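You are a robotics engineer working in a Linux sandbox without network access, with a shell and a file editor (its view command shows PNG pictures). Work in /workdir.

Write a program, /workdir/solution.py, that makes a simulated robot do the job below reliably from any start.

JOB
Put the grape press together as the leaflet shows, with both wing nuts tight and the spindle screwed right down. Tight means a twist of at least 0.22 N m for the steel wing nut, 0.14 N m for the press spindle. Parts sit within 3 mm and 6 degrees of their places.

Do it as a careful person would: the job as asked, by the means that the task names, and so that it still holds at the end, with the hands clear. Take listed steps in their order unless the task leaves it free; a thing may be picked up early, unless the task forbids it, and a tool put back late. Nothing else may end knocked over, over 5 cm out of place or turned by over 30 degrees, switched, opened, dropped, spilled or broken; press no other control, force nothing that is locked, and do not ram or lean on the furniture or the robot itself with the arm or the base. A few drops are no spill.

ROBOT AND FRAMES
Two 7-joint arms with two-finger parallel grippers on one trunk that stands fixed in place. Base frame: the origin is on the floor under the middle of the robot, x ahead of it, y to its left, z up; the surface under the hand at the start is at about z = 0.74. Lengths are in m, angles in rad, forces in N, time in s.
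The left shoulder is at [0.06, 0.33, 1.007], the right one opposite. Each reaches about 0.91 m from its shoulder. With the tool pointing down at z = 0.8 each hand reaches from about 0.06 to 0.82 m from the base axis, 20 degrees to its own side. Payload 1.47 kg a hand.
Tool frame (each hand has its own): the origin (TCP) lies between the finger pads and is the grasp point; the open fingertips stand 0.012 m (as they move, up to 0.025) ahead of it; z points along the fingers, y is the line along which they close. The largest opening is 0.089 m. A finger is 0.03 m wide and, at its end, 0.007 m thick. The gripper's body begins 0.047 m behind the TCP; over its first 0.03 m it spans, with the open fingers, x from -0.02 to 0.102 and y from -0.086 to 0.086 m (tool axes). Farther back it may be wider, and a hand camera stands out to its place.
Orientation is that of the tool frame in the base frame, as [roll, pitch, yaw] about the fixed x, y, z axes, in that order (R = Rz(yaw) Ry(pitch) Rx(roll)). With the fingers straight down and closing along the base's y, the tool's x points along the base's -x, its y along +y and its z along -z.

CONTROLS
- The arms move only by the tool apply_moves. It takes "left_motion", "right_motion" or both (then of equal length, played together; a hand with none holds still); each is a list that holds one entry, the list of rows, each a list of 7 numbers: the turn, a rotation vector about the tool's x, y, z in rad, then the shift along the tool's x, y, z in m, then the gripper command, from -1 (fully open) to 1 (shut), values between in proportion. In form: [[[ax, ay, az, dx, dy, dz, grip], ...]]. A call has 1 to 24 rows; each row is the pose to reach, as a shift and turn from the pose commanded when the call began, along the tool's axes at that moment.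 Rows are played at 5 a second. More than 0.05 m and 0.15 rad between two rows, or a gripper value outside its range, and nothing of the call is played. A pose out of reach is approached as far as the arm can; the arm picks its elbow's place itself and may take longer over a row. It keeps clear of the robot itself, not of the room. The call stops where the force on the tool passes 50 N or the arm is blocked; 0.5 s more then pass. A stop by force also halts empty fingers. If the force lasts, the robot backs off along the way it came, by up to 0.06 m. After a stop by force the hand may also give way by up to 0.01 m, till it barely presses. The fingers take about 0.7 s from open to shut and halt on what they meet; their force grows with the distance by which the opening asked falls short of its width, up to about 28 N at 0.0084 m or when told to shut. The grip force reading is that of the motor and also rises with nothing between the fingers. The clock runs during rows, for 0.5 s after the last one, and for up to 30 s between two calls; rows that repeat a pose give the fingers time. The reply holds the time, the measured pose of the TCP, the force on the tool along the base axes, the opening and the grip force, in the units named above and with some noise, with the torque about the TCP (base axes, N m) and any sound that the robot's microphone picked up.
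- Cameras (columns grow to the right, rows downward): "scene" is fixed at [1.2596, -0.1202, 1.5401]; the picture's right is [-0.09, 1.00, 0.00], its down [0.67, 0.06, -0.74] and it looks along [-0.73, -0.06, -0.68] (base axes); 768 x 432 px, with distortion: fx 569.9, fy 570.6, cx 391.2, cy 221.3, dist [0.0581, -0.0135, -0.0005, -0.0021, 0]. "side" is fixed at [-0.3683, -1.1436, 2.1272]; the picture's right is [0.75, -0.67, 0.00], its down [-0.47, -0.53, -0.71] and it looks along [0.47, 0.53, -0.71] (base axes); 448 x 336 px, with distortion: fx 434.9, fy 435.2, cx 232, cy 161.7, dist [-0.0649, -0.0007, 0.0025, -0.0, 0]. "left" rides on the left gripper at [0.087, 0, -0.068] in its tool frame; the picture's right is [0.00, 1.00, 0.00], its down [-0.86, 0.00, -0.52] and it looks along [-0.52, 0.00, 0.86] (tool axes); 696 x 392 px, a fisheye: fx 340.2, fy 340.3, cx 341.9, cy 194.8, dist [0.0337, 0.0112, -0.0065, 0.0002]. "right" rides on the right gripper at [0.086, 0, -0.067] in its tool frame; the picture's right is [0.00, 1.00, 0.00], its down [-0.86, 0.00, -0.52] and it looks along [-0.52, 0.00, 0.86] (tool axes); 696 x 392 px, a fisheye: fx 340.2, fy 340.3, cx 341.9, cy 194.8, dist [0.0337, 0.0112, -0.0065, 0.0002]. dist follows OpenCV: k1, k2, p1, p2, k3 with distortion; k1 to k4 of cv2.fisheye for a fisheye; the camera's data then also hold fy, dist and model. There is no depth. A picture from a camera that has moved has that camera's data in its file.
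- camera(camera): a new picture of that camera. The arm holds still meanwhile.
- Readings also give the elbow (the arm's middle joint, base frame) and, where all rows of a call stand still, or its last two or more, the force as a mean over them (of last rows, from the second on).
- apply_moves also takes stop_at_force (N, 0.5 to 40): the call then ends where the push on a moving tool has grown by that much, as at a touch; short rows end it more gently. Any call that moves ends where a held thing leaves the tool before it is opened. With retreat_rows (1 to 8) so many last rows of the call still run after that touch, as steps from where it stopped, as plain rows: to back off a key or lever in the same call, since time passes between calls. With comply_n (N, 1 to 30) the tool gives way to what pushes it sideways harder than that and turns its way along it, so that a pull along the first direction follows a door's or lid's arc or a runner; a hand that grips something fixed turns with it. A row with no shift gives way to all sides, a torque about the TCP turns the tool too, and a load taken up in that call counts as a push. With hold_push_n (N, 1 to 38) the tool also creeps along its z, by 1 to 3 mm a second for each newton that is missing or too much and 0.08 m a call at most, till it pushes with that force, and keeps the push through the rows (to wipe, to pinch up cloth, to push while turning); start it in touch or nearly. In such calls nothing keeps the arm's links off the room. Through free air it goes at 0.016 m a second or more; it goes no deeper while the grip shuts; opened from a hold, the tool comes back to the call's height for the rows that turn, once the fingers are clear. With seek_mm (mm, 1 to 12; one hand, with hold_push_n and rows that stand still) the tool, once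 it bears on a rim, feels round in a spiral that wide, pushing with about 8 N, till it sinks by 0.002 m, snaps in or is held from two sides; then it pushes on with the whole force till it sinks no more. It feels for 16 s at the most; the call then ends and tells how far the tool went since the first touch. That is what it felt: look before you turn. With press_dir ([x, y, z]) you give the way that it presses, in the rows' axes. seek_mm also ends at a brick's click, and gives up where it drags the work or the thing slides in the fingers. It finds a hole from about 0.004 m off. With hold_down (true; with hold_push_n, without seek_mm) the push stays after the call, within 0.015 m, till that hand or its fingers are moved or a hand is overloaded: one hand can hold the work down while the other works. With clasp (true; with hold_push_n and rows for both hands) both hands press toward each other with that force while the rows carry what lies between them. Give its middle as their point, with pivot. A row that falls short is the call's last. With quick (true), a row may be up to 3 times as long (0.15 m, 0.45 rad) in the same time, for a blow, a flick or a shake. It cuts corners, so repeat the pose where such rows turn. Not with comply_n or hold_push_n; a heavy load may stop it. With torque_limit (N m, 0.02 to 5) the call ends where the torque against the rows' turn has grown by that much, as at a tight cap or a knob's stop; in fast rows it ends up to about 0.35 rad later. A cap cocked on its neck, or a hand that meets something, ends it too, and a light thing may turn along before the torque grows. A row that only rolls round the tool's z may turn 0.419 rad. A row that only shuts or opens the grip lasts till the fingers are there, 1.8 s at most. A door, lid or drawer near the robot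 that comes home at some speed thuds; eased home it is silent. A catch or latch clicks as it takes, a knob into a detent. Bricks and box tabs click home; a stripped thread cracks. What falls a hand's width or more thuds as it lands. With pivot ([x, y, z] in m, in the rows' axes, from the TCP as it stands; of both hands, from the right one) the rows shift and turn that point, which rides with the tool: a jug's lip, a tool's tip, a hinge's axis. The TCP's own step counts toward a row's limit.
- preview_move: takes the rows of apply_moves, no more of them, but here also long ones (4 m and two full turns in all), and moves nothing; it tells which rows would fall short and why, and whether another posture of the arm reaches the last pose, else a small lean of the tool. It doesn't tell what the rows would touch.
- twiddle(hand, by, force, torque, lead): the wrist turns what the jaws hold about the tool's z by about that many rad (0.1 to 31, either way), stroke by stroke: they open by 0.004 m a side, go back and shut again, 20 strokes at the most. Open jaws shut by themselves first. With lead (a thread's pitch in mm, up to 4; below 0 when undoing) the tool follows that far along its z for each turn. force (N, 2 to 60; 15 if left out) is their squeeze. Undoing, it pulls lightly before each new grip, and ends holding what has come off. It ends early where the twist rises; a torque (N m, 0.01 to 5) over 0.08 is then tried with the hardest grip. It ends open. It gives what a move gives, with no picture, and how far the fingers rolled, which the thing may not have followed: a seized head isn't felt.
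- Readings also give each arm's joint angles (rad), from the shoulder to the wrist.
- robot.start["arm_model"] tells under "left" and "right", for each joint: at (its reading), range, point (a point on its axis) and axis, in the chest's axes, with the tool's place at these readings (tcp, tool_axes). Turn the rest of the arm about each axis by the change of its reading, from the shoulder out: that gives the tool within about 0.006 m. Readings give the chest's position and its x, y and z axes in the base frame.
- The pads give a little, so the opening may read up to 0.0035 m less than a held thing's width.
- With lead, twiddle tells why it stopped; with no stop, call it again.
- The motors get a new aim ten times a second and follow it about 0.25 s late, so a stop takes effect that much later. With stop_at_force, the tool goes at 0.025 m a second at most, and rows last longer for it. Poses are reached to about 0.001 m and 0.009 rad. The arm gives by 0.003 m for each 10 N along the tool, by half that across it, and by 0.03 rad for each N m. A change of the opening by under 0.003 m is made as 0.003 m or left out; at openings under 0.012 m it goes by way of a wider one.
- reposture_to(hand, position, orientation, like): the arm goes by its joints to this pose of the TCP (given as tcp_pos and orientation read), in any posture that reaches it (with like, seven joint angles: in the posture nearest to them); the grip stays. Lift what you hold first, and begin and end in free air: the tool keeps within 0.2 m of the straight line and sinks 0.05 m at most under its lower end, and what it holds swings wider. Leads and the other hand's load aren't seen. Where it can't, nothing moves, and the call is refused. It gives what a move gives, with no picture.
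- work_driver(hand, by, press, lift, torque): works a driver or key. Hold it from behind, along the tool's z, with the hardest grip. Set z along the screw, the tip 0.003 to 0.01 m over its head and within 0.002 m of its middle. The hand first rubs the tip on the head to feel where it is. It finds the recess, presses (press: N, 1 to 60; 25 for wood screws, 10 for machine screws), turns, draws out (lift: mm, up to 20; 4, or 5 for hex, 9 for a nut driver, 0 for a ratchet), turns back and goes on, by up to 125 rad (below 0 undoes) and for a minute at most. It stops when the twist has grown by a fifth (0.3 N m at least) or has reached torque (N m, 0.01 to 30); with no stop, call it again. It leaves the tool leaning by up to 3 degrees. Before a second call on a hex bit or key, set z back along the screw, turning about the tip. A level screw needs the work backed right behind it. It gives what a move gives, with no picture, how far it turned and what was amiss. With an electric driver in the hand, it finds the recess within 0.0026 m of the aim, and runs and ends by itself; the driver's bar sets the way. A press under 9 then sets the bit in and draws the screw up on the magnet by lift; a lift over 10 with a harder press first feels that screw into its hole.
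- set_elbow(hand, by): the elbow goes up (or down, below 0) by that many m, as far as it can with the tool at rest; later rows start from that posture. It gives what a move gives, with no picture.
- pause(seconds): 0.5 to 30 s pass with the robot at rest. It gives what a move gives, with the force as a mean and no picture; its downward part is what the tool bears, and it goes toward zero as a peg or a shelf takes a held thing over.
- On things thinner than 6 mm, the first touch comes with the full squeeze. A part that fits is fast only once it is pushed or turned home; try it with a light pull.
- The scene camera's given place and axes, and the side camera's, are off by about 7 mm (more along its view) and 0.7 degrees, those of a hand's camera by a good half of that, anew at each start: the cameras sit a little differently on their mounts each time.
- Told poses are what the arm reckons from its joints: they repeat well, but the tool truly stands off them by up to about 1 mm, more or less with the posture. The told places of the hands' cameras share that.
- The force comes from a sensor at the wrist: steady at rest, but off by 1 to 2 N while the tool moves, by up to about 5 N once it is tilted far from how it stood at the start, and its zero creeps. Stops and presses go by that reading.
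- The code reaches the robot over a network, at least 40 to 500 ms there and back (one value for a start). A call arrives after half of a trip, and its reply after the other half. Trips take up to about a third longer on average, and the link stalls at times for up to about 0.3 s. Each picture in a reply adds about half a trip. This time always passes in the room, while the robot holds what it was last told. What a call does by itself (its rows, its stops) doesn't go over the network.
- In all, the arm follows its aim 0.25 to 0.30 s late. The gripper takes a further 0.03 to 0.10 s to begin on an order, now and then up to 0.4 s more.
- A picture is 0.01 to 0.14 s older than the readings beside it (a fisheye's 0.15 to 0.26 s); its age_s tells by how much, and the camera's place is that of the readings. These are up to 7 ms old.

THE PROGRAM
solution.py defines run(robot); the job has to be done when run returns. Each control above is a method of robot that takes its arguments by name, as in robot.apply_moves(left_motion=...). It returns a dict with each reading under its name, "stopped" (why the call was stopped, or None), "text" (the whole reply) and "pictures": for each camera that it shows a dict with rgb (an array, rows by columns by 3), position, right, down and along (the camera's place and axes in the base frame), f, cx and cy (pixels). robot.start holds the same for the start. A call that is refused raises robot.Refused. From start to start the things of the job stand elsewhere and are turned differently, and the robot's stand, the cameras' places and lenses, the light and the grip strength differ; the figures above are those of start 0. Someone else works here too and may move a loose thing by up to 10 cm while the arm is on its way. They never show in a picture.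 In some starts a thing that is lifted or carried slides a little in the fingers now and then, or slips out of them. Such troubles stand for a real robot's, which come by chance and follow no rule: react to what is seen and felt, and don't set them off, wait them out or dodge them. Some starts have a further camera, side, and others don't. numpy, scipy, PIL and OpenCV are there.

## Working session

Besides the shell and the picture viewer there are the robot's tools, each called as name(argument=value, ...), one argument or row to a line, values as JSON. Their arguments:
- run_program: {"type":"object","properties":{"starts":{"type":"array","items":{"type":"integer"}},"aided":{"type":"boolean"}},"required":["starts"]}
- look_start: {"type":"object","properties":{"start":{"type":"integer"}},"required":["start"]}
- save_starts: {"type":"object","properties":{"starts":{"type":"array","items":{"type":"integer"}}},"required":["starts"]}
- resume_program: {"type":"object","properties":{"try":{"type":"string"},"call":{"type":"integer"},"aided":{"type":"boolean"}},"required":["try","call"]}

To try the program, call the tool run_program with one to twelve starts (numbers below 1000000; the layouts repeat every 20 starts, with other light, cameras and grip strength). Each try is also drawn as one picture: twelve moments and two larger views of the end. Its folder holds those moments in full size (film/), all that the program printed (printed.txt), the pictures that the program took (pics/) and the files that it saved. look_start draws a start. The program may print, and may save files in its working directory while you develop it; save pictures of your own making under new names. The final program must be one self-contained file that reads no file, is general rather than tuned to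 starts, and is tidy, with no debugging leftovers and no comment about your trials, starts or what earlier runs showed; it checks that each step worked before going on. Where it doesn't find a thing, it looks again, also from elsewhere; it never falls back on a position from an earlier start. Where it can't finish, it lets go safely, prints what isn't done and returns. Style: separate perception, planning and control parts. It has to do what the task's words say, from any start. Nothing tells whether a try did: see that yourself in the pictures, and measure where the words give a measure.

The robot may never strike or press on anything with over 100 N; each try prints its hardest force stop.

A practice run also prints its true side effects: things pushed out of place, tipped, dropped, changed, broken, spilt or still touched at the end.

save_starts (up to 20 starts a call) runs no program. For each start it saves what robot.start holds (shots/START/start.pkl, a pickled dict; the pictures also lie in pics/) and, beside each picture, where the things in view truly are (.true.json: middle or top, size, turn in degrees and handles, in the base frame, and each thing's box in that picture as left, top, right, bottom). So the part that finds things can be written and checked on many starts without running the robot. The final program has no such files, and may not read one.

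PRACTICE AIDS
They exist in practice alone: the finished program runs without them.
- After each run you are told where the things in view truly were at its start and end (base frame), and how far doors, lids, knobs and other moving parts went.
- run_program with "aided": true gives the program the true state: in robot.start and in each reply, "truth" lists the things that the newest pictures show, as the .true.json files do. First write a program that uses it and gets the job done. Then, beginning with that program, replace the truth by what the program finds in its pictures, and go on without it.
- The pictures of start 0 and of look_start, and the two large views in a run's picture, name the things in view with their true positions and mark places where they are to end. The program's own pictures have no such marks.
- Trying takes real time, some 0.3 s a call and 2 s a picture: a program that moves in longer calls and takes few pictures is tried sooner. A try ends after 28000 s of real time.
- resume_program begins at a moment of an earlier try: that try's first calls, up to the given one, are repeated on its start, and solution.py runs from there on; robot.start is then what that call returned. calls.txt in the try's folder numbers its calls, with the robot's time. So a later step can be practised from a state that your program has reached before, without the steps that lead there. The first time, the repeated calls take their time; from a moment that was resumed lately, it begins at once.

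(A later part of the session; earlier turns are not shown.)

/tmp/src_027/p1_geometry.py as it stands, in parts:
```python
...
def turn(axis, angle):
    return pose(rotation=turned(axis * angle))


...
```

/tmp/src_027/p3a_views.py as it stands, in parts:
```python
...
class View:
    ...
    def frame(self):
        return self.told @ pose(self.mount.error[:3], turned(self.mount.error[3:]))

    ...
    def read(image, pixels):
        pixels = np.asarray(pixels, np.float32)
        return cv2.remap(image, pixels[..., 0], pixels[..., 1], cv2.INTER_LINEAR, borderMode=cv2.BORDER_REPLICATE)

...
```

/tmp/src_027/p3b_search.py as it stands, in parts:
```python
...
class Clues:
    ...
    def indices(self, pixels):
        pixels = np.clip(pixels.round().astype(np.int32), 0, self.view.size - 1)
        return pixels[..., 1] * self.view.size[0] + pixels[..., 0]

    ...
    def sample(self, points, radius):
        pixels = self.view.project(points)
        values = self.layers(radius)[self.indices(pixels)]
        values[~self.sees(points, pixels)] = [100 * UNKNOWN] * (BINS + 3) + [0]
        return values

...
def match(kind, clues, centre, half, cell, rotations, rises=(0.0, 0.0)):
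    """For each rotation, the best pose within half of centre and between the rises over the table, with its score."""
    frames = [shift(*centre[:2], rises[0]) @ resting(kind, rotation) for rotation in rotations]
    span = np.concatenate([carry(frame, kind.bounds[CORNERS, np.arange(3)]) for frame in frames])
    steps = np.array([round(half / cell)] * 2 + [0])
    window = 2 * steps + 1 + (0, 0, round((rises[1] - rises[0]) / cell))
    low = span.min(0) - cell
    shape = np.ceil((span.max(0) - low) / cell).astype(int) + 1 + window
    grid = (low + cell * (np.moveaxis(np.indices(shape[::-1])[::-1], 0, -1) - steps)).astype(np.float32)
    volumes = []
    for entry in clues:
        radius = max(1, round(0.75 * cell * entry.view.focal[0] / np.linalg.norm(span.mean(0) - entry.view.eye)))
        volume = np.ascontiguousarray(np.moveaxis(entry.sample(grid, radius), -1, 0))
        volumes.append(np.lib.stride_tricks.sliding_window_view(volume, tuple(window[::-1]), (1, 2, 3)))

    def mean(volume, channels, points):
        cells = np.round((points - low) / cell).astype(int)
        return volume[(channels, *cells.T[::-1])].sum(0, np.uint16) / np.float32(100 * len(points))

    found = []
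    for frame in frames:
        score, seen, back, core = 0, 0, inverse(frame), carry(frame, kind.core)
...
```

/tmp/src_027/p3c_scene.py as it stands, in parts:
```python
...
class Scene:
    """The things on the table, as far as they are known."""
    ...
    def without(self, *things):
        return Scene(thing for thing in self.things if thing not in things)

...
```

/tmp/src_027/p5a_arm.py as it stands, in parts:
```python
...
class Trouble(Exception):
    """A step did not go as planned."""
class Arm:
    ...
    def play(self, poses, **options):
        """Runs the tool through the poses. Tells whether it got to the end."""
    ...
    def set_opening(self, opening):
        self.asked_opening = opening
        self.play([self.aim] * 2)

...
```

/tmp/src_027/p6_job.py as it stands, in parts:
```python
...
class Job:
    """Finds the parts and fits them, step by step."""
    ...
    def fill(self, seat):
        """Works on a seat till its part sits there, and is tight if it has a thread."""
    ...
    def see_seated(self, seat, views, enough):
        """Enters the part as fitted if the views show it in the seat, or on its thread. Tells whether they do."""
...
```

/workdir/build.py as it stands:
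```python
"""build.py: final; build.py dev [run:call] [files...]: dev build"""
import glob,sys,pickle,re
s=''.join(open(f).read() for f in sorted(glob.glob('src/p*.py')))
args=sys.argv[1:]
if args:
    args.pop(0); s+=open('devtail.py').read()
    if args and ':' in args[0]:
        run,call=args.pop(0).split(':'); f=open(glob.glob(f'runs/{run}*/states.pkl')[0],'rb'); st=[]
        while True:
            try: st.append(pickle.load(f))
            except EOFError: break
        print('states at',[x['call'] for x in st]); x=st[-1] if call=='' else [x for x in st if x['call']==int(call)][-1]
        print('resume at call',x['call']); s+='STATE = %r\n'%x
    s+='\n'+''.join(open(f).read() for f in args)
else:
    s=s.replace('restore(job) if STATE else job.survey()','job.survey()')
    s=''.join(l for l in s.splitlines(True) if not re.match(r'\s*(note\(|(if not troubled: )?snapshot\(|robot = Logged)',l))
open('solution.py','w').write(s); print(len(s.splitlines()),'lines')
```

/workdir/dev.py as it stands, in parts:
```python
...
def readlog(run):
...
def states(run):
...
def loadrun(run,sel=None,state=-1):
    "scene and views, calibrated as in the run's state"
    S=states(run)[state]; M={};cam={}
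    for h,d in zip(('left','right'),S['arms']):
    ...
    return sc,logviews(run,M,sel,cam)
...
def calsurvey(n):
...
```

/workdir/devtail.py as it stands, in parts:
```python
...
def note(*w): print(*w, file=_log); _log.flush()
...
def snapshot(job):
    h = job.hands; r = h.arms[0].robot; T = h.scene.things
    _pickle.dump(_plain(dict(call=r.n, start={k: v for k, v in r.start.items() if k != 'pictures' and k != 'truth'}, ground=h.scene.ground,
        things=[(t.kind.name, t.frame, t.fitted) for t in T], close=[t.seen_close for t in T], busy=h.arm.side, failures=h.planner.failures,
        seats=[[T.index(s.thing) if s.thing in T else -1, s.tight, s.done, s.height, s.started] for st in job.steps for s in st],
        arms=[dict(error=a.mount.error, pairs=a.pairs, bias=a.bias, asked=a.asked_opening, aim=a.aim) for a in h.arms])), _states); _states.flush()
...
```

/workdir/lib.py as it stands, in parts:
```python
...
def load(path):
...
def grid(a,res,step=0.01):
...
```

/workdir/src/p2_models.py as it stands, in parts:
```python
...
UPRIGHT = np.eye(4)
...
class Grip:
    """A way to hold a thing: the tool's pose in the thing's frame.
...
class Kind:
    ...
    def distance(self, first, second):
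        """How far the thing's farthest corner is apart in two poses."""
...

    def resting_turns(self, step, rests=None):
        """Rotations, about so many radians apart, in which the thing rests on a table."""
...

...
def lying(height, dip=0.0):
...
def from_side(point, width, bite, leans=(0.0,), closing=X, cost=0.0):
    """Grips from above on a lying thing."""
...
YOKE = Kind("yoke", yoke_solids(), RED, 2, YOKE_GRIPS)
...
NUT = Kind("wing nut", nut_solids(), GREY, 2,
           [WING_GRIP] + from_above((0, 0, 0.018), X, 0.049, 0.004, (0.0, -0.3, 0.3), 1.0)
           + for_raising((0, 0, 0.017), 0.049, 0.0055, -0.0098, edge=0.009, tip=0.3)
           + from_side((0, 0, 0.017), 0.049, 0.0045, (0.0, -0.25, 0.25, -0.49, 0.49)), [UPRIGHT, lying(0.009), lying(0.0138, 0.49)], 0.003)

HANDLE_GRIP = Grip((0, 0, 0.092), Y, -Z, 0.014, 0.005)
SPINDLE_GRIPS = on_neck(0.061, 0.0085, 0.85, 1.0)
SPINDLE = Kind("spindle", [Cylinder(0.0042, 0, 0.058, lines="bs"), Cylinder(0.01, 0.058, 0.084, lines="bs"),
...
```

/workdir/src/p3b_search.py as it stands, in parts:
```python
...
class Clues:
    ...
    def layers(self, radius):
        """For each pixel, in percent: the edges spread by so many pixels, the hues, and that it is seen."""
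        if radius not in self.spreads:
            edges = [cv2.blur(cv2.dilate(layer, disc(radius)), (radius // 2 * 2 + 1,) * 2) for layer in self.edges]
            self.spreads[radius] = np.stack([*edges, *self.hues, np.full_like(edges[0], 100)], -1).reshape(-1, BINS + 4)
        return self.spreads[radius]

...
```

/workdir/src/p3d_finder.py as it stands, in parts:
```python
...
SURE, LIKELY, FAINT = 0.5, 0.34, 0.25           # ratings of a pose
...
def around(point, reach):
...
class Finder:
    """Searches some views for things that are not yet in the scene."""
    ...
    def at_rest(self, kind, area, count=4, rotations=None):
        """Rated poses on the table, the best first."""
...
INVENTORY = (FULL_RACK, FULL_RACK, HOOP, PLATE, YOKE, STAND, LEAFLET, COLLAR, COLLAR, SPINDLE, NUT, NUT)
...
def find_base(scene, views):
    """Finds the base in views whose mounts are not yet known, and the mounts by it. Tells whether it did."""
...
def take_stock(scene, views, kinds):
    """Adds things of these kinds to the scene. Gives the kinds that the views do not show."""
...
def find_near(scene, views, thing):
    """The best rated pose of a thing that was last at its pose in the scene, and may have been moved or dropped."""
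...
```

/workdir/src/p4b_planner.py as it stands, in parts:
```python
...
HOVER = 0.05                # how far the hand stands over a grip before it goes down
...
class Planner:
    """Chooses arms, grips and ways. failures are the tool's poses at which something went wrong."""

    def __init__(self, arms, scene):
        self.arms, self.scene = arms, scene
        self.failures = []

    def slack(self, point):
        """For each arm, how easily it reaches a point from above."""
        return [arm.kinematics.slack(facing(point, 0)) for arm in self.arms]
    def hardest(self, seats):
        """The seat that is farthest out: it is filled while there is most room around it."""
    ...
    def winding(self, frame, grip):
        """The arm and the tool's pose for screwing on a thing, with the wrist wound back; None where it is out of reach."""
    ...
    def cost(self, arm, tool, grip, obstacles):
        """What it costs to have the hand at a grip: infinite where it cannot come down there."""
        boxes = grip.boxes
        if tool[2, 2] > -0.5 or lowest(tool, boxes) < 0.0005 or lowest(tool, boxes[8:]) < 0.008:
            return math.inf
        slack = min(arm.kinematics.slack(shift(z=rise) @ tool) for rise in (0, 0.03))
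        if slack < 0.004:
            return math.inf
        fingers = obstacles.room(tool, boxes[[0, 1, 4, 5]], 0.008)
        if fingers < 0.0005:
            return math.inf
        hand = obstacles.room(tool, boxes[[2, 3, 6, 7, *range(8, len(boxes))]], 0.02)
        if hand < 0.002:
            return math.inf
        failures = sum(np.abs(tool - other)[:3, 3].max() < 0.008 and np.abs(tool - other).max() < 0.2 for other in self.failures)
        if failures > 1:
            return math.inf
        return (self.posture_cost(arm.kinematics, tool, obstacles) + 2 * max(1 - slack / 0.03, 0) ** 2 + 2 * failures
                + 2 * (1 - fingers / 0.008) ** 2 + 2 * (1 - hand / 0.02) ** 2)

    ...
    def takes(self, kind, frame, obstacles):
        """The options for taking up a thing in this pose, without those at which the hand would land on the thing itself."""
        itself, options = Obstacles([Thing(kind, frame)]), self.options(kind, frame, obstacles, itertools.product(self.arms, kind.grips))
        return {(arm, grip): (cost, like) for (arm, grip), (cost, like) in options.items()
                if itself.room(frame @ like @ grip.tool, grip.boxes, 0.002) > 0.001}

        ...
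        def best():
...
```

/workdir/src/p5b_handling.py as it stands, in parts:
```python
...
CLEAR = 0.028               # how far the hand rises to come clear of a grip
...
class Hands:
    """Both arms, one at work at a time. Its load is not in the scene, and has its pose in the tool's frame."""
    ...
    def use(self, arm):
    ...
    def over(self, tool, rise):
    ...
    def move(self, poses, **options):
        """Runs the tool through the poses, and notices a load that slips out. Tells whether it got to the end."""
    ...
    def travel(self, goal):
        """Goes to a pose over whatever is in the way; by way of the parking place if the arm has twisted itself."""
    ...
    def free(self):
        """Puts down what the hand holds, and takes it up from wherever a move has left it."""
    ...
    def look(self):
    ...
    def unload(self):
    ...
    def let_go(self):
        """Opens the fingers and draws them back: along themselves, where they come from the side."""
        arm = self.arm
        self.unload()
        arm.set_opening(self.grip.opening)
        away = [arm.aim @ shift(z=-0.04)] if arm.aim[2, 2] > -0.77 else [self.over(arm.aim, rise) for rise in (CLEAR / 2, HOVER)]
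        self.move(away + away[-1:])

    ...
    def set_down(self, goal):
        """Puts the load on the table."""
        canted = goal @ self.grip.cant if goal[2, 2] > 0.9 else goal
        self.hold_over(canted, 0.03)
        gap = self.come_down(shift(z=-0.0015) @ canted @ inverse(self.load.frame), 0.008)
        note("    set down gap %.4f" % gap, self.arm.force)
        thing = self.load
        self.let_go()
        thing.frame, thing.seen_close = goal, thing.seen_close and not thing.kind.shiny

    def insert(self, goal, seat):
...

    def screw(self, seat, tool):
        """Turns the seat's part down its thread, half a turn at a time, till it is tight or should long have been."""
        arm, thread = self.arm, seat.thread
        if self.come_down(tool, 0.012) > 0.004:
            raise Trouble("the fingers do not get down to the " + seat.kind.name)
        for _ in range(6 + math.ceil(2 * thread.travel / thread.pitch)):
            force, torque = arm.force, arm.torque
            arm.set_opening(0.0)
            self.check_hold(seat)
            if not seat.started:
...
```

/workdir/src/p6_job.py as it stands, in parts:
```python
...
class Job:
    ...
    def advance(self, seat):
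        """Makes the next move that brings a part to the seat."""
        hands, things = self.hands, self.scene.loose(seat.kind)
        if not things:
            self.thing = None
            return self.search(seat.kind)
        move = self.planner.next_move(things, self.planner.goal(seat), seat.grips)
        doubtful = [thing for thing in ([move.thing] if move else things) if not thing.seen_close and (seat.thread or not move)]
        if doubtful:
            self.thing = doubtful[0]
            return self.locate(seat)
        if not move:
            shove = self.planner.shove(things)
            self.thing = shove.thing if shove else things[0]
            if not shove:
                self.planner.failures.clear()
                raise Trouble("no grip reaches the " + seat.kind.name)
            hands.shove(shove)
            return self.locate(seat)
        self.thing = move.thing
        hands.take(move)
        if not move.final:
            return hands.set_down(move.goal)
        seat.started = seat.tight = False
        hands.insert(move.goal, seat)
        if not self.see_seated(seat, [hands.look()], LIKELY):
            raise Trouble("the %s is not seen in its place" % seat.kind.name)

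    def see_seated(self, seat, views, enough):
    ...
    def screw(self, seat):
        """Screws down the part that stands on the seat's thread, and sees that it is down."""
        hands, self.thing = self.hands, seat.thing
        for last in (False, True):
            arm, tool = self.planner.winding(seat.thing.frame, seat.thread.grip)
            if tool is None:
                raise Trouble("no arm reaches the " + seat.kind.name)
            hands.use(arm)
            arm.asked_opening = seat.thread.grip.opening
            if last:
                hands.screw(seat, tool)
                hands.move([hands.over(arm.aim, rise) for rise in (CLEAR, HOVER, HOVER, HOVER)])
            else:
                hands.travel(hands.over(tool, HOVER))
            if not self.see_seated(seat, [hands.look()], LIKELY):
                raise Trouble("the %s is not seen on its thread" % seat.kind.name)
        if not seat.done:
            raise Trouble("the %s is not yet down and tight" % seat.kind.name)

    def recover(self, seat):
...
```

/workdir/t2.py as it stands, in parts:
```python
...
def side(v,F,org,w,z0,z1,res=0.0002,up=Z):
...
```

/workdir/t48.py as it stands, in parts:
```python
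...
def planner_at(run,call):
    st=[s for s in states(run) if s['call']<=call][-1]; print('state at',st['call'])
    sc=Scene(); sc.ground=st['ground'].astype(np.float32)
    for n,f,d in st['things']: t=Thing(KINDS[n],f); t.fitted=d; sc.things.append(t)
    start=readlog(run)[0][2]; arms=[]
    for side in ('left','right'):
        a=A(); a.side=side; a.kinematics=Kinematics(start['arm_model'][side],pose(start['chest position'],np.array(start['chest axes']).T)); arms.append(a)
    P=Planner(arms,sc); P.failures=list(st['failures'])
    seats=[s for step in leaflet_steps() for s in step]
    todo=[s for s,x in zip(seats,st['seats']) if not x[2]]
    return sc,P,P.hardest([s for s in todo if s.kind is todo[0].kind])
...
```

```bash
cd /workdir && grep -h -B4 -A6 "slipped\|not where" runs/028*/notes.txt | cut -c1-170; grep -n -B6 -A8 "seated? 0.09" runs/028_start104/notes.txt | cut -c1-170; python3 stats.py runs/028_start10[0-6] 2>&1 | cut -c1-250 | head -40
```

```text
    seated? 0.61 [0.526 0.199 0.779] [0.002 0.004 0.002]
  located wing nut 0.48 [ 0.633 -0.436  0.749] up [0.019 0.993 0.12 ] was [ 0.633 -0.437  0.749] t 705.9
  located wing nut 0.52 [ 0.702 -0.371  0.75 ] up [ 0.005 -1.     0.009] was [ 0.702 -0.371  0.749] t 736.8
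  take wing nut right grip 6 cost 10.2 rating 0.05 moved [-5.29  -5.681  0.   ] t 755.5 j3 -0.0 call 274
TROUBLE the wing nut is not where it was call 274
  located wing nut 0.50 [ 0.684 -0.434  0.754] up [-0.01   0.892 -0.451] was [ 0.702 -0.371  0.75 ] t 773.7
  take wing nut right grip 15 cost 14.0 rating 0.54 moved [-0.02   1.301 -0.   ] t 786.6 j3 0.4 call 283
    pinch gap -0.0002 width 0.0479 [0.29 0.37 0.62]
    in hand 0.89 [-1.897 -0.082 -0.183] [-0.001 -0.115  0.016]
    set down gap 0.0024 [0.  0.  3.5]
  take wing nut right grip 4 cost 5.2 rating 0.57 moved [-1.034 -0.058 -0.   ] t 816.6 j3 0.0 call 294
    pinch gap -0.0002 width 0.0471 [-0.04  0.49  0.96]
  [298] apply_moves stopped in row 5 (right hand): the held thing left the tool; the comma 
TROUBLE the wing nut slipped out of the fingers call 298
  located wing nut 0.43 [ 0.748 -0.03   0.754] up [ 0.     0.882 -0.471] was [ 0.736 -0.058  0.859] t 847.2
  take wing nut right grip 13 cost 11.3 rating 0.65 moved [-0.12   0.128 -0.   ] t 866.2 j3 0.6 call 308
    pinch gap -0.0003 width 0.0479 [0.14 0.44 0.7 ]
    in hand 0.79 [-0.569  0.217  0.279] [ 0.    -0.003 -0.009]
    set down gap 0.0014 [1.1 1.3 1.7]
  take wing nut left grip 4 cost 5.8 rating 0.70 moved [ 5.241  1.745 -0.   ] t 901.6 j3 0.4 call 320
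--
    base 0.88 [-0.095  0.253  0.224]
    lowered gap 0.0012 [-0.4 -2.2  4.2]
    seated? 0.48 [ 0.055  0.334 -0.147] [-0.003  0.     0.022]
  take hoop left grip 0 cost 0.8 rating 0.02 moved [-5.423  7.714 -0.   ] t 613.6 j3 0.3 call 219
TROUBLE the hoop is not where it was call 219
  located hoop 0.68 [0.737 0.148 0.74 ] up [-0. -0.  1.] was [0.659 0.208 0.74 ] t 633.7
  take hoop left grip 0 cost 0.8 rating 0.66 moved [-0.011  0.902  0.   ] t 641.9 j3 0.3 call 228
    pinch gap -0.0002 width 0.0160 [ 0.38  0.   -0.01]
    in hand 0.96 [-0.403  0.028 -1.559] [ 0.001 -0.003 -0.005]
    base 0.77 [-0.007 -0.651 -0.19 ]
    lowered gap -0.0001 [ 0.   0.3 -2.8]
    seated? 0.68 [-0.058  0.789  0.402] [-0.005  0.001 -0.001]
  take collar right grip 0 cost 0.5 rating 0.78 moved [-0.371 -0.166 -0.   ] t 672.5 j3 0.2 call 241
    pinch gap -0.0000 width 0.0216 [0.11 0.08 0.18]
  [245] apply_moves stopped in row 9 (right hand): the held thing left the tool; the comma {'heard': 'thud'}
TROUBLE the collar slipped out of the fingers call 245
  carrier base 0.37 [0.081 0.514 0.   ]
  located collar 0.61 [ 0.632 -0.296  0.751] up [-0.  1.  0.] was [ 0.607 -0.205  0.913] t 703.0
  take collar right grip 1 cost 0.8 rating 0.78 moved [-0.944 -0.063 -0.   ] t 716.3 j3 0.0 call 256
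    pinch gap 0.0001 width 0.0211 [0.25 0.36 0.14]
    in hand 0.84 [ 0.182  0.022 -0.451] [-0.     0.006 -0.003]
    base 0.81 [0.394 0.066 0.164]
172-      twist 0.21 j7 0.98 w 0.0041
173-      twist 0.30 j7 1.03 w 0.0043
174-      twist 0.38 j7 1.06 w 0.0043
175-    seated? 0.60 [ 0.141 -0.061  0.287] [0.001 0.    2.621]
176-  carrier rack 0.65 [-0.48 -0.03 -0.  ]
177-  located wing nut 0.52 [ 0.618 -0.374  0.74 ] up [-0. -0.  1.] was [ 0.618 -0.374  0.74 ] t 992.8
178:    seated? 0.09 [ 0.111 -0.297  9.449] [-0.002 -0.002  1.021]
179-  take wing nut right grip 2 cost 7.7 rating 0.53 moved [-0.107 -0.554 -0.   ] t 1004.0 j3 0.3 call 404
180-    pinch gap -0.0006 width 0.0481 [-1.34 -0.06 -0.78]
181-    in hand 0.97 [-0.397 -0.084  0.266] [-0.    -0.007  0.016]
182-    set down gap 0.0010 [ 1.  -0.3  0.5]
183-  take wing nut right grip 0 cost 0.0 rating 0.58 moved [-0.728  0.449 -0.   ] t 1030.9 j3 0.4 call 415
184-    pinch gap 0.0001 width 0.0041 [-0.05 -0.24 -0.61]
185-    in hand 0.95 [-0.234 -0.008 -0.545] [ 0.    -0.    -0.011]
186-    base 0.83 [-0.076 -0.454  0.268]
== runs/028_start100
plate l g1 r0.74 mv-0.7,-4.0 c60 w23.6 ih0.89(0.6,-1.7,-0.03) b0.84(-1.1,-0.7,-0.3) l3.3 S0.79(-0.3,0.7,1.6)
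stave r g0 r0.42 mv0.0,0.0 c73 w10.0 ih0.97(-0.6,0.2,-0.01) b0.84(1.1,0.9,-0.1) l0.7 S0.53(-0.5,-0.2,1.7)
stave r g0 r0.54 mv0.0,0.0 c86 w10.0 ih0.99(-0.9,-0.2,-0.01) b0.85(-0.2,-0.0,-0.0) l0.9 S0.60(0.3,-0.2,0.1)
stave r g0 r0.60 mv0.0,0.0 c97 w10.0 ih0.99(-0.5,-0.2,-0.01) b0.84(0.1,0.0,0.0) l1.3 S0.81(-0.3,0.0,0.6)
stave r g0 r0.62 mv0.0,0.0 c110 w10.0 ih0.99(-0.5,-0.5,-0.00) b0.85(-0.4,-0.1,-0.0) l1.3 S0.54(0.2,-0.8,0.5)
stave r g2 r0.55 mv0.0,0.0 c121 w10.0 ih0.98(-0.7,0.5,-0.01) b0.86(0.4,0.1,0.3) l15.5 s0.4 S0.79(-0.1,0.1,0.5)
stave r g2 r0.69 mv0.0,0.0 c133 w10.0 ih0.99(-0.9,-0.5,-0.01) b0.85(-0.0,0.1,0.1) l1.0 S0.62(-0.0,-0.7,0.3)
stave r g1 r0.52 mv0.0,0.0 c144 w10.0 ih0.97(0.4,0.0,0.00) b0.84(0.0,-0.2,0.2) l0.6 S0.54(0.2,0.8,0.2)
stave r g1 r0.53 mv0.0,0.0 c155 w10.0 ih0.97(-0.0,0.2,-0.01) b0.85(0.2,-0.1,0.1) l0.8 S0.48(0.0,-0.2,-1.1)
stave r g0 r0.52 mv0.0,0.0 c166 w10.0 ih0.97(0.9,-0.9,0.01) b0.82(-0.3,0.3,0.1) l2.1 S0.76(-0.1,0.2,0.9)
stave r g0 r0.60 mv0.0,0.0 c178 w10.0 ih1.00(-0.1,-0.3,-0.00) b0.83(0.3,-0.5,0.1) l0.6 S0.55(0.2,-0.7,1.0)
stave r g0 r0.43 mv0.0,0.0 c189 w10.0 ih0.83(11.8,-1.5,0.15) b0.84(0.1,0.5,0.2) l11.1 s6.8 S0.74(0.1,-0.2,0.3)
stave r g0 r0.64 mv0.0,0.0 c203 w10.0 ih0.99(0.1,0.9,-0.00) b0.81(-0.1,0.0,0.3) l0.6 S0.55(0.2,0.7,0.2)
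hoop r g0 r0.67 mv-1.1,-0.6 c215 w16.0 ih0.97(-0.7,-1.7,0.01) b0.83(-0.2,-0.2,-0.0) l0.0 S0.73(0.5,-0.1,0.5)
colla r g0 r0.75 mv-1.2,0.2 c226 w21.2 ih0.96(-0.1,-1.0,-0.01) b0.81(0.3,-0.3,0.4) l61.6 s1.3 S0.65(-0.4,0.8,1.5)
colla r g1 r0.74 mv-2.0,-0.2 c238 w21.2 ih0.93(-0.6,-0.4,-0.00) b0.80(-0.1,-0.1,0.1) l61.3 s1.3 S0.76(-1.5,-0.2,0.3)
yoke r g0 r0.75 mv-0.2,0.1 c250 w34.0 ih0.84(-0.4,1.2,0.02) b0.77(0.1,0.3,0.1) l0.7 S0.63(-0.0,0.1,-0.2) located wing nut 0.49 [ 0.629 -0.444  0.75 ] up [-0.006  1. 
== runs/028_start101
plate l g1 r0.78 mv-0.9,-4.4 c60 w23.6 ih0.96(0.5,-1.6,-0.02) b0.89(-0.9,-0.9,-0.1) l2.8 S0.82(-0.4,1.0,1.3)
stave r g7 r0.59 mv0.0,0.0 c73 w23.9 ih0.98(-0.9,-0.4,-0.01) b0.85(1.1,1.0,0.1) l1.8 S0.47(-0.2,-0.3,1.1)
stave r g1 r0.46 mv0.0,0.0 c84 w9.9 ih0.91(-0.1,0.0,-0.00) b0.83(-0.2,-0.3,0.2) l1.0 S0.51(-0.1,0.1,-0.1)
stave r g1 r0.52 mv0.0,0.0 c96 w9.9 ih0.98(-0.8,-0.6,-0.00) b0.85(-0.3,0.7,-0.4) l1.1 S0.57(0.1,0.5,1.8)
stave r g0 r0.44 mv0.0,0.0 c108 w9.9 ih0.97(-0.2,0.5,-0.01) b0.81(0.4,-0.7,-0.0) l0.7 S0.55(-0.3,-0.3,-0.3)
stave r g0 r0.44 mv0.0,0.0 c119 w9.9 ih0.99(-0.3,0.6,-0.01) b0.84(-0.1,0.3,-0.5) l1.5 S0.77(0.4,-0.5,0.7)
stave r g0 r0.38 mv0.0,0.0 c131 w9.9 ih0.97(-0.7,0.3,-0.01) b0.81(0.1,0.1,-0.2) l17.5 s0.9 S0.48(0.2,0.0,4.8) TROUBLE the stave is not seen in its place call 141 located stave 0.61 [ 0.691 -0.155  0.77 ] up [ 0.001 -0.01   S0.58(-0.3,-0.3,-0.5)
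stave r g1 r0.42 mv0.0,0.0 c150 w9.9 ih0.99(0.3,-0.0,0.00) b0.81(-0.1,0.2,-0.2) l0.7 S0.55(-0.1,0.3,1.1)
stave r g0 r0.41 mv0.0,0.0 c161 w9.9 ih0.99(-1.0,0.4,-0.01) b0.81(0.0,-0.2,0.0) l0.7 S0.55(-0.1,-0.3,-0.2)
stave r g1 r0.49 mv0.0,0.0 c172 w9.9 ih1.00(0.9,0.1,0.01) b0.82(0.5,0.1,-0.1) l1.0 S0.40(-0.6,0.6,9.5) TROUBLE the stave is not seen in its place call 181 located stave 0.55 [ 0.662 -0.155  0.77 ] up [-0.004  0.008  S0.55(0.3,0.1,-0.4)
stave r g0 r0.51 mv0.0,0.0 c191 w9.9 ih0.82(-10.2,1.7,-0.12) b0.82(0.1,-0.2,0.0) l15.6 s5.5 S0.54(-0.1,0.5,1.7)
stave l g1 r0.58 mv0.0,0.0 c207 w9.9 ih0.98(1.4,0.5,0.01) b0.86(-1.1,-0.6,-0.4) l1.2 S0.57(-0.0,0.7,-0.1)
stave l g1 r0.63 mv0.0,0.0 c218 w9.9 ih0.95(-0.2,0.4,-0.01) b0.84(-0.1,-0.0,-0.6) l0.9 S0.50(0.0,0.8,-0.4)
hoop l g0 r0.68 mv-1.0,-1.3 c229 w16.1 ih0.97(-0.6,-1.0,-0.00) b0.84(0.4,-0.0,-0.1) l0.5 S0.78(0.7,-0.1,-0.1)
colla r g1 r0.73 mv-0.8,-0.2 c242 w21.1 ih0.92(-0.2,-1.0,-0.00) b0.82(1.1,0.7,0.0) l2.0 S0.68(-0.6,0.2,-0.2)
colla r g1 r0.72 mv-1.2,0.0 c254 w21.7 ih0.91(-0.7,-0.3,-0.01) b0.78(-0.5,0.2,-0.1) l61.3 s1.3 S0.76(-1.8,-0.2,-0.2)
yoke r g0 r0.72 mv0.1,-0.5 c266 w34.1 ih0.85(0.4,0.8,0.03) b0.77(0.1,-0.3,0.1) l0.2 S0.64(0.4,-0.6,-0.3) located wing nut 0.49 [ 0.669 -0.269  0.74 ] up [0.033 0.001
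== runs/028_start102
plate r g1 r0.63 mv0.7,-2.9 c63 w23.6 ih0.89(0.1,-2.3,-0.04) b0.84(-0.2,0.1,0.1) l3.3 S0.77(-0.6,-0.3,2.4)
stave r g0 r0.43 mv0.0,0.0 c74 w9.9 ih0.97(-0.3,0.6,-0.01) b0.83(0.3,-0.0,0.2) l0.1 S0.53(-0.6,-0.5,-0.0)
stave r g0 r0.41 mv0.0,0.0 c87 w9.9 ih0.98(-0.8,-0.2,-0.00) b0.84(0.0,-0.1,-0.1) l0.8 S0.52(0.2,-0.3,0.1)
```

```bash
cd /workdir && python3 - <<'E'
def sub(f,a,b,n=1):
    s=open(f).read(); assert s.count(a)==n,(f,a,s.count(a)); open(f,'w').write(s.replace(a,b))
H='src/p5b_handling.py'
sub(H,'''        """Opens the fingers and draws them back: along themselves, where they come from the side."""''','''        """Opens the fingers and draws them back: along themselves, where they grip the thing from its side."""''')
sub(H,'if arm.aim[2, 2] > -0.77 else','if self.grip.tool[2, 2] > -0.8 else')
sub(H,'''        thing = self.load
        self.let_go()
''','''        thing = self.load
        self.planner.spent.append(canted @ self.grip.tool)
        self.let_go()
''')
for f in ('src/p4b_planner.py',H,'src/p6_job.py','devtail.py','t48.py'):
    s=open(f).read().replace('planner.failures','planner.spent').replace('self.failures','self.spent').replace('P.failures','P.spent'); open(f,'w').write(s)
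P='src/p4b_planner.py'
sub(P,'''    """Chooses arms, grips and ways. failures are the tool's poses at which something went wrong."""''','''    """Chooses arms, grips and ways. spent are the tool's poses of failed grips and of detours: they are not repeated for ever."""''')
sub(P,'''        failures = sum(''','''        repeats = sum(''')
sub(P,'if failures > 1:','if repeats > 1:')
sub(P,'+ 2 * failures','+ 2 * repeats')
sub(P,'grip.boxes, 0.002) > 0.001}','grip.boxes, 0.002) > -0.002}')
sub('src/p6_job.py','''        hands, self.thing = self.hands, seat.thing
        for last in (False, True):
            arm, tool = self.planner.winding(seat.thing.frame, seat.thread.grip)
            if tool is None:
                raise Trouble("no arm reaches the " + seat.kind.name)
            hands.use(arm)
            arm.asked_opening = seat.thread.grip.opening
            if last:
                hands.screw(seat, tool)
                hands.move([hands.over(arm.aim, rise) for rise in (CLEAR, HOVER, HOVER, HOVER)])
            else:
                hands.travel(hands.over(tool, HOVER))
            if not self.see_seated(seat, [hands.look()], LIKELY):
                raise Trouble("the %s is not seen on its thread" % seat.kind.name)
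        if not seat.done:
            raise Trouble("the %s is not yet down and tight" % seat.kind.name)
''','''        hands, self.thing = self.hands, seat.thing
        for _ in range(3):
            before = seat.thing.frame
            hands.travel(hands.over(hands.wind_back(seat), HOVER))
            self.check_seated(seat)
            if seat.kind.distance(before, seat.thing.frame) < 0.003:
                break
        hands.screw(seat, hands.wind_back(seat))
        hands.move([hands.over(hands.arm.aim, rise) for rise in (CLEAR, HOVER, HOVER, HOVER)])
        self.check_seated(seat)
        if not seat.done:
            raise Trouble("the %s is not yet down and tight" % seat.kind.name)
''')
sub('src/p6_job.py','''        if not self.see_seated(seat, [hands.look()], LIKELY):
            raise Trouble("the %s is not seen in its place" % seat.kind.name)
''','''        self.check_seated(seat)

    def check_seated(self, seat):
        if not self.see_seated(seat, [self.hands.look()], LIKELY):
            raise Trouble("the %s is not seen in its place" % seat.kind.name)
''')
sub(H,'''    def screw(self, seat, tool):
''','''    def wind_back(self, seat):
        """Readies the arm that is to screw the seat's part. Gives the tool's pose for its first stroke."""
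        arm, tool = self.planner.winding(seat.thing.frame, seat.thread.grip)
        if tool is None:
            raise Trouble("no arm reaches the " + seat.kind.name)
        self.use(arm)
        arm.asked_opening = seat.thread.grip.opening
        return tool

    def screw(self, seat, tool):
''')
M='src/p2_models.py'
sub(M,'''           + from_side((0, 0, 0.017), 0.049, 0.0045, (0.0, -0.25, 0.25, -0.49, 0.49)), [UPRIGHT, lying(0.009), lying(0.0138, 0.49)], 0.003)
''','''           + from_side((0, 0, 0.017), 0.049, 0.0045, (0.0, -0.25, 0.25, -0.49, 0.49))
           + [Grip((0, 0, 0.012), side * Z, -Y, 0.023, 0.0055, lean, cost=1.5) for side in (1, -1) for lean in (0.0, -0.15, 0.15)],
           [UPRIGHT, lying(0.009), lying(0.0138, 0.49)] + [lying(0.009) @ turn(Z, roll) for roll in (-0.29, 0.29)], 0.003)
''')
sub('src/p3b_search.py','''        if radius not in self.spreads:
            edges''','''        if radius not in self.spreads:
            self.spreads = dict(list(self.spreads.items())[-1:])
            edges''')
E
python3 t48.py 028_start102:622; python3 t48.py 028_start101:423;  python3 t48.py 028_start101:405; sed -n 1,40p t20.py
```

```text
state at 621
spindle [[ 0.    -0.051 -0.999  0.517]
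 [ 0.96   0.279 -0.014 -0.311]
 [ 0.279 -0.959  0.049  0.747]
 [ 0.     0.     0.     1.   ]]
{('l', 0): 0.6, ('l', 4): 1.5, ('l', 5): 1.6, ('l', 10): 1.1, ('l', 11): 1.8, ('r', 2): 0.0, ('r', 6): 0.9, ('r', 10): 0.1, ('r', 12): 0.1}
l0(4)
state at 422
wing nut [[ 0.785 -0.243  0.57   0.792]
 [ 0.545 -0.165 -0.822 -0.406]
 [ 0.294  0.956  0.003  0.749]
 [ 0.     0.     0.     1.   ]]
{('r', 18): 1.0}
r18(12)>l4(6)>r0(0)
state at 403
wing nut [[ 0.97  -0.     0.244  0.811]
 [ 0.244 -0.    -0.97  -0.357]
 [ 0.     1.     0.     0.749]
 [ 0.     0.     0.     1.   ]]
{('r', 17): 1.2}
r17(12)>r4(6)>r0(0)
from dev import *
for n in map(int,sys.argv[1:]):
    f,M,V=calsurvey(n); sc=Scene(); sc.things=[Thing(BASE,f)]; F=Finder(sc,V); print(n,end=' '); T0=time.time()
    for kind,count in ((FULL_RACK,2),(HOOP,1),(PLATE,1),(YOKE,1),(STAND,1),(LEAFLET,1),(COLLAR,2),(SPINDLE,1),(NUT,2)):
        t0=time.time()
        if kind is LEAFLET: res=F.at_rest(kind,np.array([(f[0,3]+.2,f[1,3]-.3),(f[0,3]+.45,f[1,3]+.3)]),6,[turned(Z*a) for a in np.arange(-.7,.7,.035)])
        else: res=F.at_rest(kind,WORKPLACE,count+2)
        if kind is SPINDLE:
            print('[%.2f]'%res[0][0],end=' ')
            res=sorted(res[:1]+[e for s,g in res[:2] for e in F.tumbled(kind,around(carry(g,kind.middle),0.035),0.03,3)],key=lambda e:-e[0])
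        new=[]
        for s,g in res:
            if len(new)<count and all(np.linalg.norm(t.middle-carry(g,kind.middle))>kind.girth for t in new): new.append(Thing(kind,g)); print('%s %.2f'%(kind.name[:4],s),end=' ')
        rest=[s for s,g in res if all(np.linalg.norm(t.middle-carry(g,kind.middle))>0.01 for t in new)]
        print('(%.2f) %.0fs'%(max(rest+[0]),time.time()-t0),end=' | ')
        F.enter(new)
    print('%.0fs'%(time.time()-T0),flush=True)
    pickle.dump([(t.kind.name,t.frame) for t in sc.things],open(f'v/scene{n}.pkl','wb'))
```

```bash
cd /workdir && cat > t49.py <<'E'
"offline stock-taking: time and memory"
from dev import *
import resource
for n in map(int,sys.argv[1:]):
    f,M,V=calsurvey(n); sc=Scene(); t0=time.time(); find_base(sc,V); print('base %.0fs'%(time.time()-t0),resource.getrusage(0).ru_maxrss//1024); take_stock(sc,V,INVENTORY); print(n,'%.0fs'%(time.time()-t0),resource.getrusage(0).ru_maxrss//1024,'MB')
E
cat > t50.py <<'E'
"re-run the 3-view locates of nuts"
from dev import *
for run in sys.argv[1:]:
    st=states(run); L=readlog(run); cams=[r['call'] for n,k,r in L if n=='camera']
    for k in range(1,len(st)):
        cs=[c for c in cams if st[k-1]['call']<c<=st[k]['call']]
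        new=[(n,f) for (n,f,d),c in zip(st[k]['things'],st[k]['close']) if c and n=='wing nut' and not d and not any(np.allclose(f,g) for m,g,e in st[k-1]['things'])]
        if len(cs)!=3 or not new: continue
        sc,V=loadrun(run,cs,k); t=[t for t in sc.things if np.allclose(t.frame,new[0][1])][0]; F=Finder(sc.without(t),V)
        out=['%.2f'%best(F.at_rest(NUT,around(t.middle,.03),4,NUT.resting_turns(.16,[r])))[0] for r in NUT.rests]
        r,f=find_near(sc,V,t); print(run[-3:],cs[0],'was',t.frame[2,:3].round(2),out,'now %.2f'%r,f[2,:3].round(2),flush=True)
E
(python3 t49.py 3 > /tmp/a.txt & timeout 500 python3 t50.py runs/028_start10[0-6] >/tmp/b.txt; wait); cat /tmp/a.txt /tmp/b.txt
```

```text
base 16s 591
  stock rack of staves 0.60 [ 0.4235 -0.4869  0.74  ] 1.60 [0. 0. 1.]
  stock rack of staves 0.59 [0.4464 0.0324 0.74  ] 1.57 [0. 0. 1.]
  stock hoop 0.71 [0.6604 0.1371 0.74  ] 0.17 [ 0. -0.  1.]
  stock plate 0.64 [0.5004 0.2194 0.74  ] 0.09 [-0.  0.  1.]
  stock yoke 0.75 [ 0.3659 -0.1986  0.74  ] 1.59 [0. 0. 1.]
  stock stand 0.61 [ 0.4923 -0.6173  0.74  ] 0.23 [ 0. -0.  1.]
  stock leaflet 0.31 [ 0.682 -0.194  0.74 ] 0.05 [-0.  0.  1.]
  stock collar 0.71 [ 0.6257 -0.3951  0.74  ] 0.13 [-0.  0.  1.]
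  stock collar 0.68 [ 0.3328 -0.5036  0.74  ] -0.00 [ 0. -0.  1.]
  stock spindle 0.55 [ 0.5446 -0.6201  0.7561] -0.51 [ 0.0996  0.9918 -0.0806]
  stock wing nut 0.51 [ 0.5921 -0.5594  0.749 ] 2.92 [-0.  1. -0.]
  stock wing nut 0.49 [ 0.6149 -0.4647  0.749 ] 0.43 [0. 1. 0.]
3 111s 693 MB
100 262 was [-0.01  1.    0.02] ['0.24', '0.47', '0.29', '0.40', '0.41'] now 0.49 [-0.01  1.    0.02]
100 389 was [0.01 1.   0.02] ['0.19', '0.50', '0.32', '0.38', '0.40'] now 0.53 [-0.   -1.    0.01]
101 278 was [0.03 0.   1.  ] ['0.48', '0.18', '0.20', '0.23', '0.20'] now 0.49 [ 0.03 -0.    1.  ]
101 407 was [ 0.  1. -0.] ['0.18', '0.51', '0.26', '0.42', '0.35'] now 0.51 [ 0.  1. -0.]
101 418 was [0.29 0.96 0.  ] ['0.19', '0.36', '0.24', '0.27', '0.49'] now 0.50 [ 0.3   0.96 -0.  ]
101 426 was [0.29 0.96 0.01] ['0.18', '0.35', '0.26', '0.26', '0.49'] now 0.50 [0.29 0.96 0.01]
101 434 was [0.3  0.96 0.  ] ['0.19', '0.37', '0.27', '0.27', '0.49'] now 0.49 [0.3  0.96 0.  ]
101 442 was [0.29 0.96 0.01] ['0.18', '0.37', '0.29', '0.29', '0.50'] now 0.50 [0.29 0.96 0.  ]
101 450 was [ 0.29  0.96 -0.02] ['0.21', '0.35', '0.27', '0.26', '0.49'] now 0.49 [0.29 0.96 0.  ]
101 458 was [ 0.29  0.96 -0.  ] ['0.21', '0.38', '0.27', '0.28', '0.49'] now 0.50 [ 0.29  0.96 -0.  ]
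101 466 was [0.29 0.96 0.01] ['0.21', '0.37', '0.26', '0.28', '0.49'] now 0.49 [0.29 0.96 0.01]
101 474 was [-0.29 -0.96 -0.  ] ['0.18', '0.36', '0.26', '0.27', '0.48'] now 0.48 [-0.29 -0.96 -0.  ]
101 482 was [0.29 0.96 0.01] ['0.20', '0.38', '0.27', '0.27', '0.50'] now 0.50 [0.29 0.96 0.  ]
101 490 was [ 0.29  0.96 -0.  ] ['0.21', '0.36', '0.27', '0.27', '0.49'] now 0.49 [ 0.29  0.96 -0.  ]
101 498 was [0.29 0.96 0.01] ['0.19', '0.38', '0.28', '0.29', '0.51'] now 0.51 [0.29 0.96 0.  ]
101 506 was [ 0.29  0.96 -0.  ] ['0.19', '0.36', '0.27', '0.27', '0.48'] now 0.49 [ 0.29  0.96 -0.  ]
101 514 was [0.29 0.96 0.01] ['0.20', '0.38', '0.27', '0.27', '0.49'] now 0.49 [0.29 0.96 0.01]
101 522 was [0.29 0.96 0.01] ['0.19', '0.38', '0.28', '0.28', '0.50'] now 0.50 [0.29 0.96 0.  ]
101 530 was [0.29 0.96 0.01] ['0.17', '0.36', '0.28', '0.26', '0.48'] now 0.48 [0.29 0.96 0.01]
102 260 was [0.02 0.99 0.12] ['0.20', '0.45', '0.28', '0.33', '0.34'] now 0.48 [0.02 0.99 0.12]
102 267 was [ 0.   -1.    0.01] ['0.23', '0.49', '0.32', '0.41', '0.41'] now 0.52 [ 0.01 -1.    0.01]
102 452 was [ 0.01  0.89 -0.46] ['0.21', '0.33', '0.46', '0.28', '0.29'] now 0.47 [ 0.01  0.89 -0.46]
103 265 was [-0.  1.  0.] ['0.26', '0.56', '0.35', '0.40', '0.44'] now 0.56 [-0.  1.  0.]
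103 394 was [-0.  1.  0.] ['0.18', '0.54', '0.32', '0.45', '0.44'] now 0.53 [-0.  1.  0.]
104 273 was [ 0. -0.  1.] ['0.56', '0.21', '0.19', '0.23', '0.23'] now 0.56 [ 0. -0.  1.]
104 398 was [-0. -0.  1.] ['0.52', '0.25', '0.27', '0.26', '0.25'] now 0.52 [-0. -0.  1.]
105 302 was [ 0.   -0.89 -0.46] ['0.22', '0.31', '0.48', '0.27', '0.27'] now 0.49 [ 0.   -0.89 -0.46]
105 309 was [0. 1. 0.] ['0.19', '0.56', '0.34', '0.45', '0.45'] now 0.56 [0. 1. 0.]
106 265 was [0. 1. 0.] ['0.20', '0.51', '0.28', '0.40', '0.40'] now 0.51 [0. 1. 0.]
106 394 was [0.02 1.   0.01] ['0.15', '0.45', '0.26', '0.37', '0.38'] now 0.48 [0.02 1.   0.01]
```

```bash
cd /workdir && python3 - <<'E'
def sub(f,a,b,n=1):
    s=open(f).read(); assert s.count(a)==n,(f,a,s.count(a)); open(f,'w').write(s.replace(a,b))
S='src/p3b_search.py'
sub(S,'''    grid = (low + cell * (np.moveaxis(np.indices(shape[::-1])[::-1], 0, -1) - steps)).astype(np.float32)
''','''    grid = np.moveaxis(np.indices(shape[::-1], np.int16)[::-1], 0, -1)
    slabs = np.array_split(grid, min(1 + grid.size // 150000, len(grid)))
''')
sub(S,'''        volume = np.ascontiguousarray(np.moveaxis(entry.sample(grid, radius), -1, 0))
''','''        volume = np.concatenate([entry.sample(low + cell * (slab - steps), radius) for slab in slabs])
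        volume = np.ascontiguousarray(np.moveaxis(volume, -1, 0))
''')
E
python3 t51.py; python3 t49.py 3
```

```text
[97, 97]
views [190, 190] 18 float32
clues [284, 262]
propose [394, 388]
align [448, 382]
base 15s 448
  stock rack of staves 0.60 [ 0.4235 -0.4869  0.74  ] 1.60 [0. 0. 1.]
  stock rack of staves 0.59 [0.4464 0.0324 0.74  ] 1.57 [0. 0. 1.]
  stock hoop 0.71 [0.6604 0.1371 0.74  ] 0.17 [ 0. -0.  1.]
  stock plate 0.64 [0.5004 0.2194 0.74  ] 0.09 [-0.  0.  1.]
  stock yoke 0.75 [ 0.3659 -0.1986  0.74  ] 1.59 [0. 0. 1.]
  stock stand 0.61 [ 0.4923 -0.6173  0.74  ] 0.23 [ 0. -0.  1.]
  stock leaflet 0.31 [ 0.682 -0.194  0.74 ] 0.05 [-0.  0.  1.]
  stock collar 0.71 [ 0.6257 -0.3951  0.74  ] 0.13 [-0.  0.  1.]
  stock collar 0.68 [ 0.3328 -0.5036  0.74  ] -0.00 [ 0. -0.  1.]
  stock spindle 0.55 [ 0.5446 -0.6201  0.7561] -0.51 [ 0.0996  0.9918 -0.0806]
  stock wing nut 0.51 [ 0.5921 -0.5594  0.749 ] 2.92 [-0.  1. -0.]
  stock wing nut 0.49 [ 0.6149 -0.4647  0.749 ] 0.43 [0. 1. 0.]
3 115s 553 MB
```

```bash
cd /workdir && cat > fault.py <<'E'
# dev only: the fingers open by chance, to practise the recoveries
_rng = np.random.default_rng()
CHANCE = {'plate': .5, 'stave': .12, 'hoop': .45, 'collar': .33, 'yoke': .45, 'wing nut': .2, 'spindle': .25}
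ATTEMPTS = 14
_take, _move, _travel = Hands.take, Hands.move, Hands.travel
def _drop(self, poses):
    self.doom = None; arm = self.arm; self.dropped[self.load.kind.name] = self.dropped.get(self.load.kind.name, 0) + 1
    arm.asked_opening = self.grip.width + 0.012; arm.play(poses)
    note('DROP', self.load.kind.name, 'at', (arm.tool @ self.load.frame)[:3, 3], 'call', arm.robot.n)
    arm.set_opening(0.0)
    raise Trouble("the %s slipped out of the fingers" % self.unload().kind.name)
def take(self, move):
    self.dropped = getattr(self, 'dropped', {}); self.doom = None; name = move.thing.kind.name
    _take(self, move)
    if _rng.random() < CHANCE[name] and self.dropped.get(name, 0) < 2:
        if _rng.random() < 0.35: _drop(self, [self.arm.aim] * 2)
        self.doom = _rng.random()
def move(self, poses, **options):
    poses = list(poses)
    if self.load and getattr(self, 'doom', None) is not None and len(poses) > 3:
        k = int(self.doom * (len(poses) - 3))
        if k and not _move(self, poses[:k]): return False
        _drop(self, poses[k:k + 2])
    return _move(self, poses, **options)
Hands.take, Hands.move = take, move
def assemble(self):
    for step in self.steps:
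        for _ in step:
            seat = self.planner.hardest([seat for seat in step if not seat.done])
            try: self.fill(seat)
            except Trouble as trouble:
                note('GAVE UP', trouble, 'call', self.hands.arm.robot.n); print('GAVE UP', trouble)
                if seat.kind in (YOKE,): return
                seat.done = True; self.hands.free()
                if self.thing in self.scene.things: self.thing.fitted = True
Job.assemble = assemble
E
python3 build.py dev fault.py && timeout 550 python3 dry.py 3 2>&1 | tail -8; cat dry.py | head -60
```

```text
2222 lines
Trouble: the plate slipped out of the fingers
Trouble: the stave slipped out of the fingers
Trouble: the hoop slipped out of the fingers
Trouble: the hoop slipped out of the fingers
Trouble: the yoke slipped out of the fingers
The press is put together.
sim 833.799999999999 cpu 28.523580312728882
"""dry run of the dev build with mocked perception"""
import sys,os,pickle,numpy as np,time
sys.path.insert(0,'/workdir'); os.makedirs('/tmp/dry%s'%sys.argv[1],exist_ok=True); os.chdir('/tmp/dry%s'%sys.argv[1])
import solution as S, fake
n=int(sys.argv[1]); job=None
class F(fake.Fake):
    strokes=0
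    def apply_moves(s,**kw):
        r=super().apply_moves(**kw); h=[h for h in('left','right') if h+'_motion' in kw][0]; rows=np.array(kw[h+'_motion'][0])
        T=S.pose(r[h+'_tcp_pos'],S.Rotation.from_euler('xyz',r[h+'_orientation']).as_matrix()); k=[a for a in job.hands.arms if a.side==h][0].kinematics
        j=k.solve(T)
        if j is None: print('UNREACHABLE',T[:3,3])
        else: r[h+'_joint angles']=s.st[h+'_joint angles']=j.tolist()
        if rows[-1,6]>.999 and s.want: r[h+'_width']=s.st[h+'_width']=s.want
        if 'torque_limit' in kw:
            s.strokes+=1
            if s.strokes%10==0: r['stopped']='torque'; s.tw=0.1
        elif getattr(s,'tw',0) and rows[-1,6]>.999: s.tw+=.04; r[h+'_ft_torque']=[0,0,s.tw]
        else: s.tw=0
        return r
f=F(n); f.want=0
def survey(self):
    global job; job=self; self.hands.make_ready()
    for k,fr in pickle.load(open(f'/workdir/v/scene{n}.pkl','rb')):
        k=S._KINDS[k]
        self.scene.things+=[S.Thing(S.RACK,fr)]+[S.Thing(S.STAVE,fr@s) for s in S.SLOTS] if k is S.FULL_RACK else [S.Thing(k,fr)]
    self.scene.note_ground()
    for arm in self.hands.arms[::-1]: self.hands.look_around(self.scene.base.frame[:3,3]+S.Z*.05,arm)
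S.Job.survey=survey
S.Finder.__init__=lambda s,*a:None
S.Finder.polish=lambda s,k,fr,*a:(.9,fr)
S.Finder.on_axis=lambda s,k,fr,*a:(.9,fr@S.shift(z=.008 if a[2] and not any(x.tight and not x.done for st in job.steps for x in st) else 0))
S.find_closely=lambda s,v,t:(.9,t.frame)
S.find_in_hand=lambda v,k,h:(.9,h)
S.follow_carriers=lambda *a:None
S.find_near=lambda sc,v,t:(.9,t.frame)
S.Scene.refine=lambda s,T,*a:[(t.frame,.9) for t in T]
p=S.Hands.pinch
def pinch(s,tool,grip,name): f.want=grip.width; p(s,tool,grip,name)
S.Hands.pinch=pinch
q=S.Hands.screw
def screw(s,seat,tool): f.want=seat.thread.grip.width; return q(s,seat,tool)
S.Hands.screw=screw
t=time.time(); S.run(f); print('sim',f.st['time'],'cpu',time.time()-t)
```

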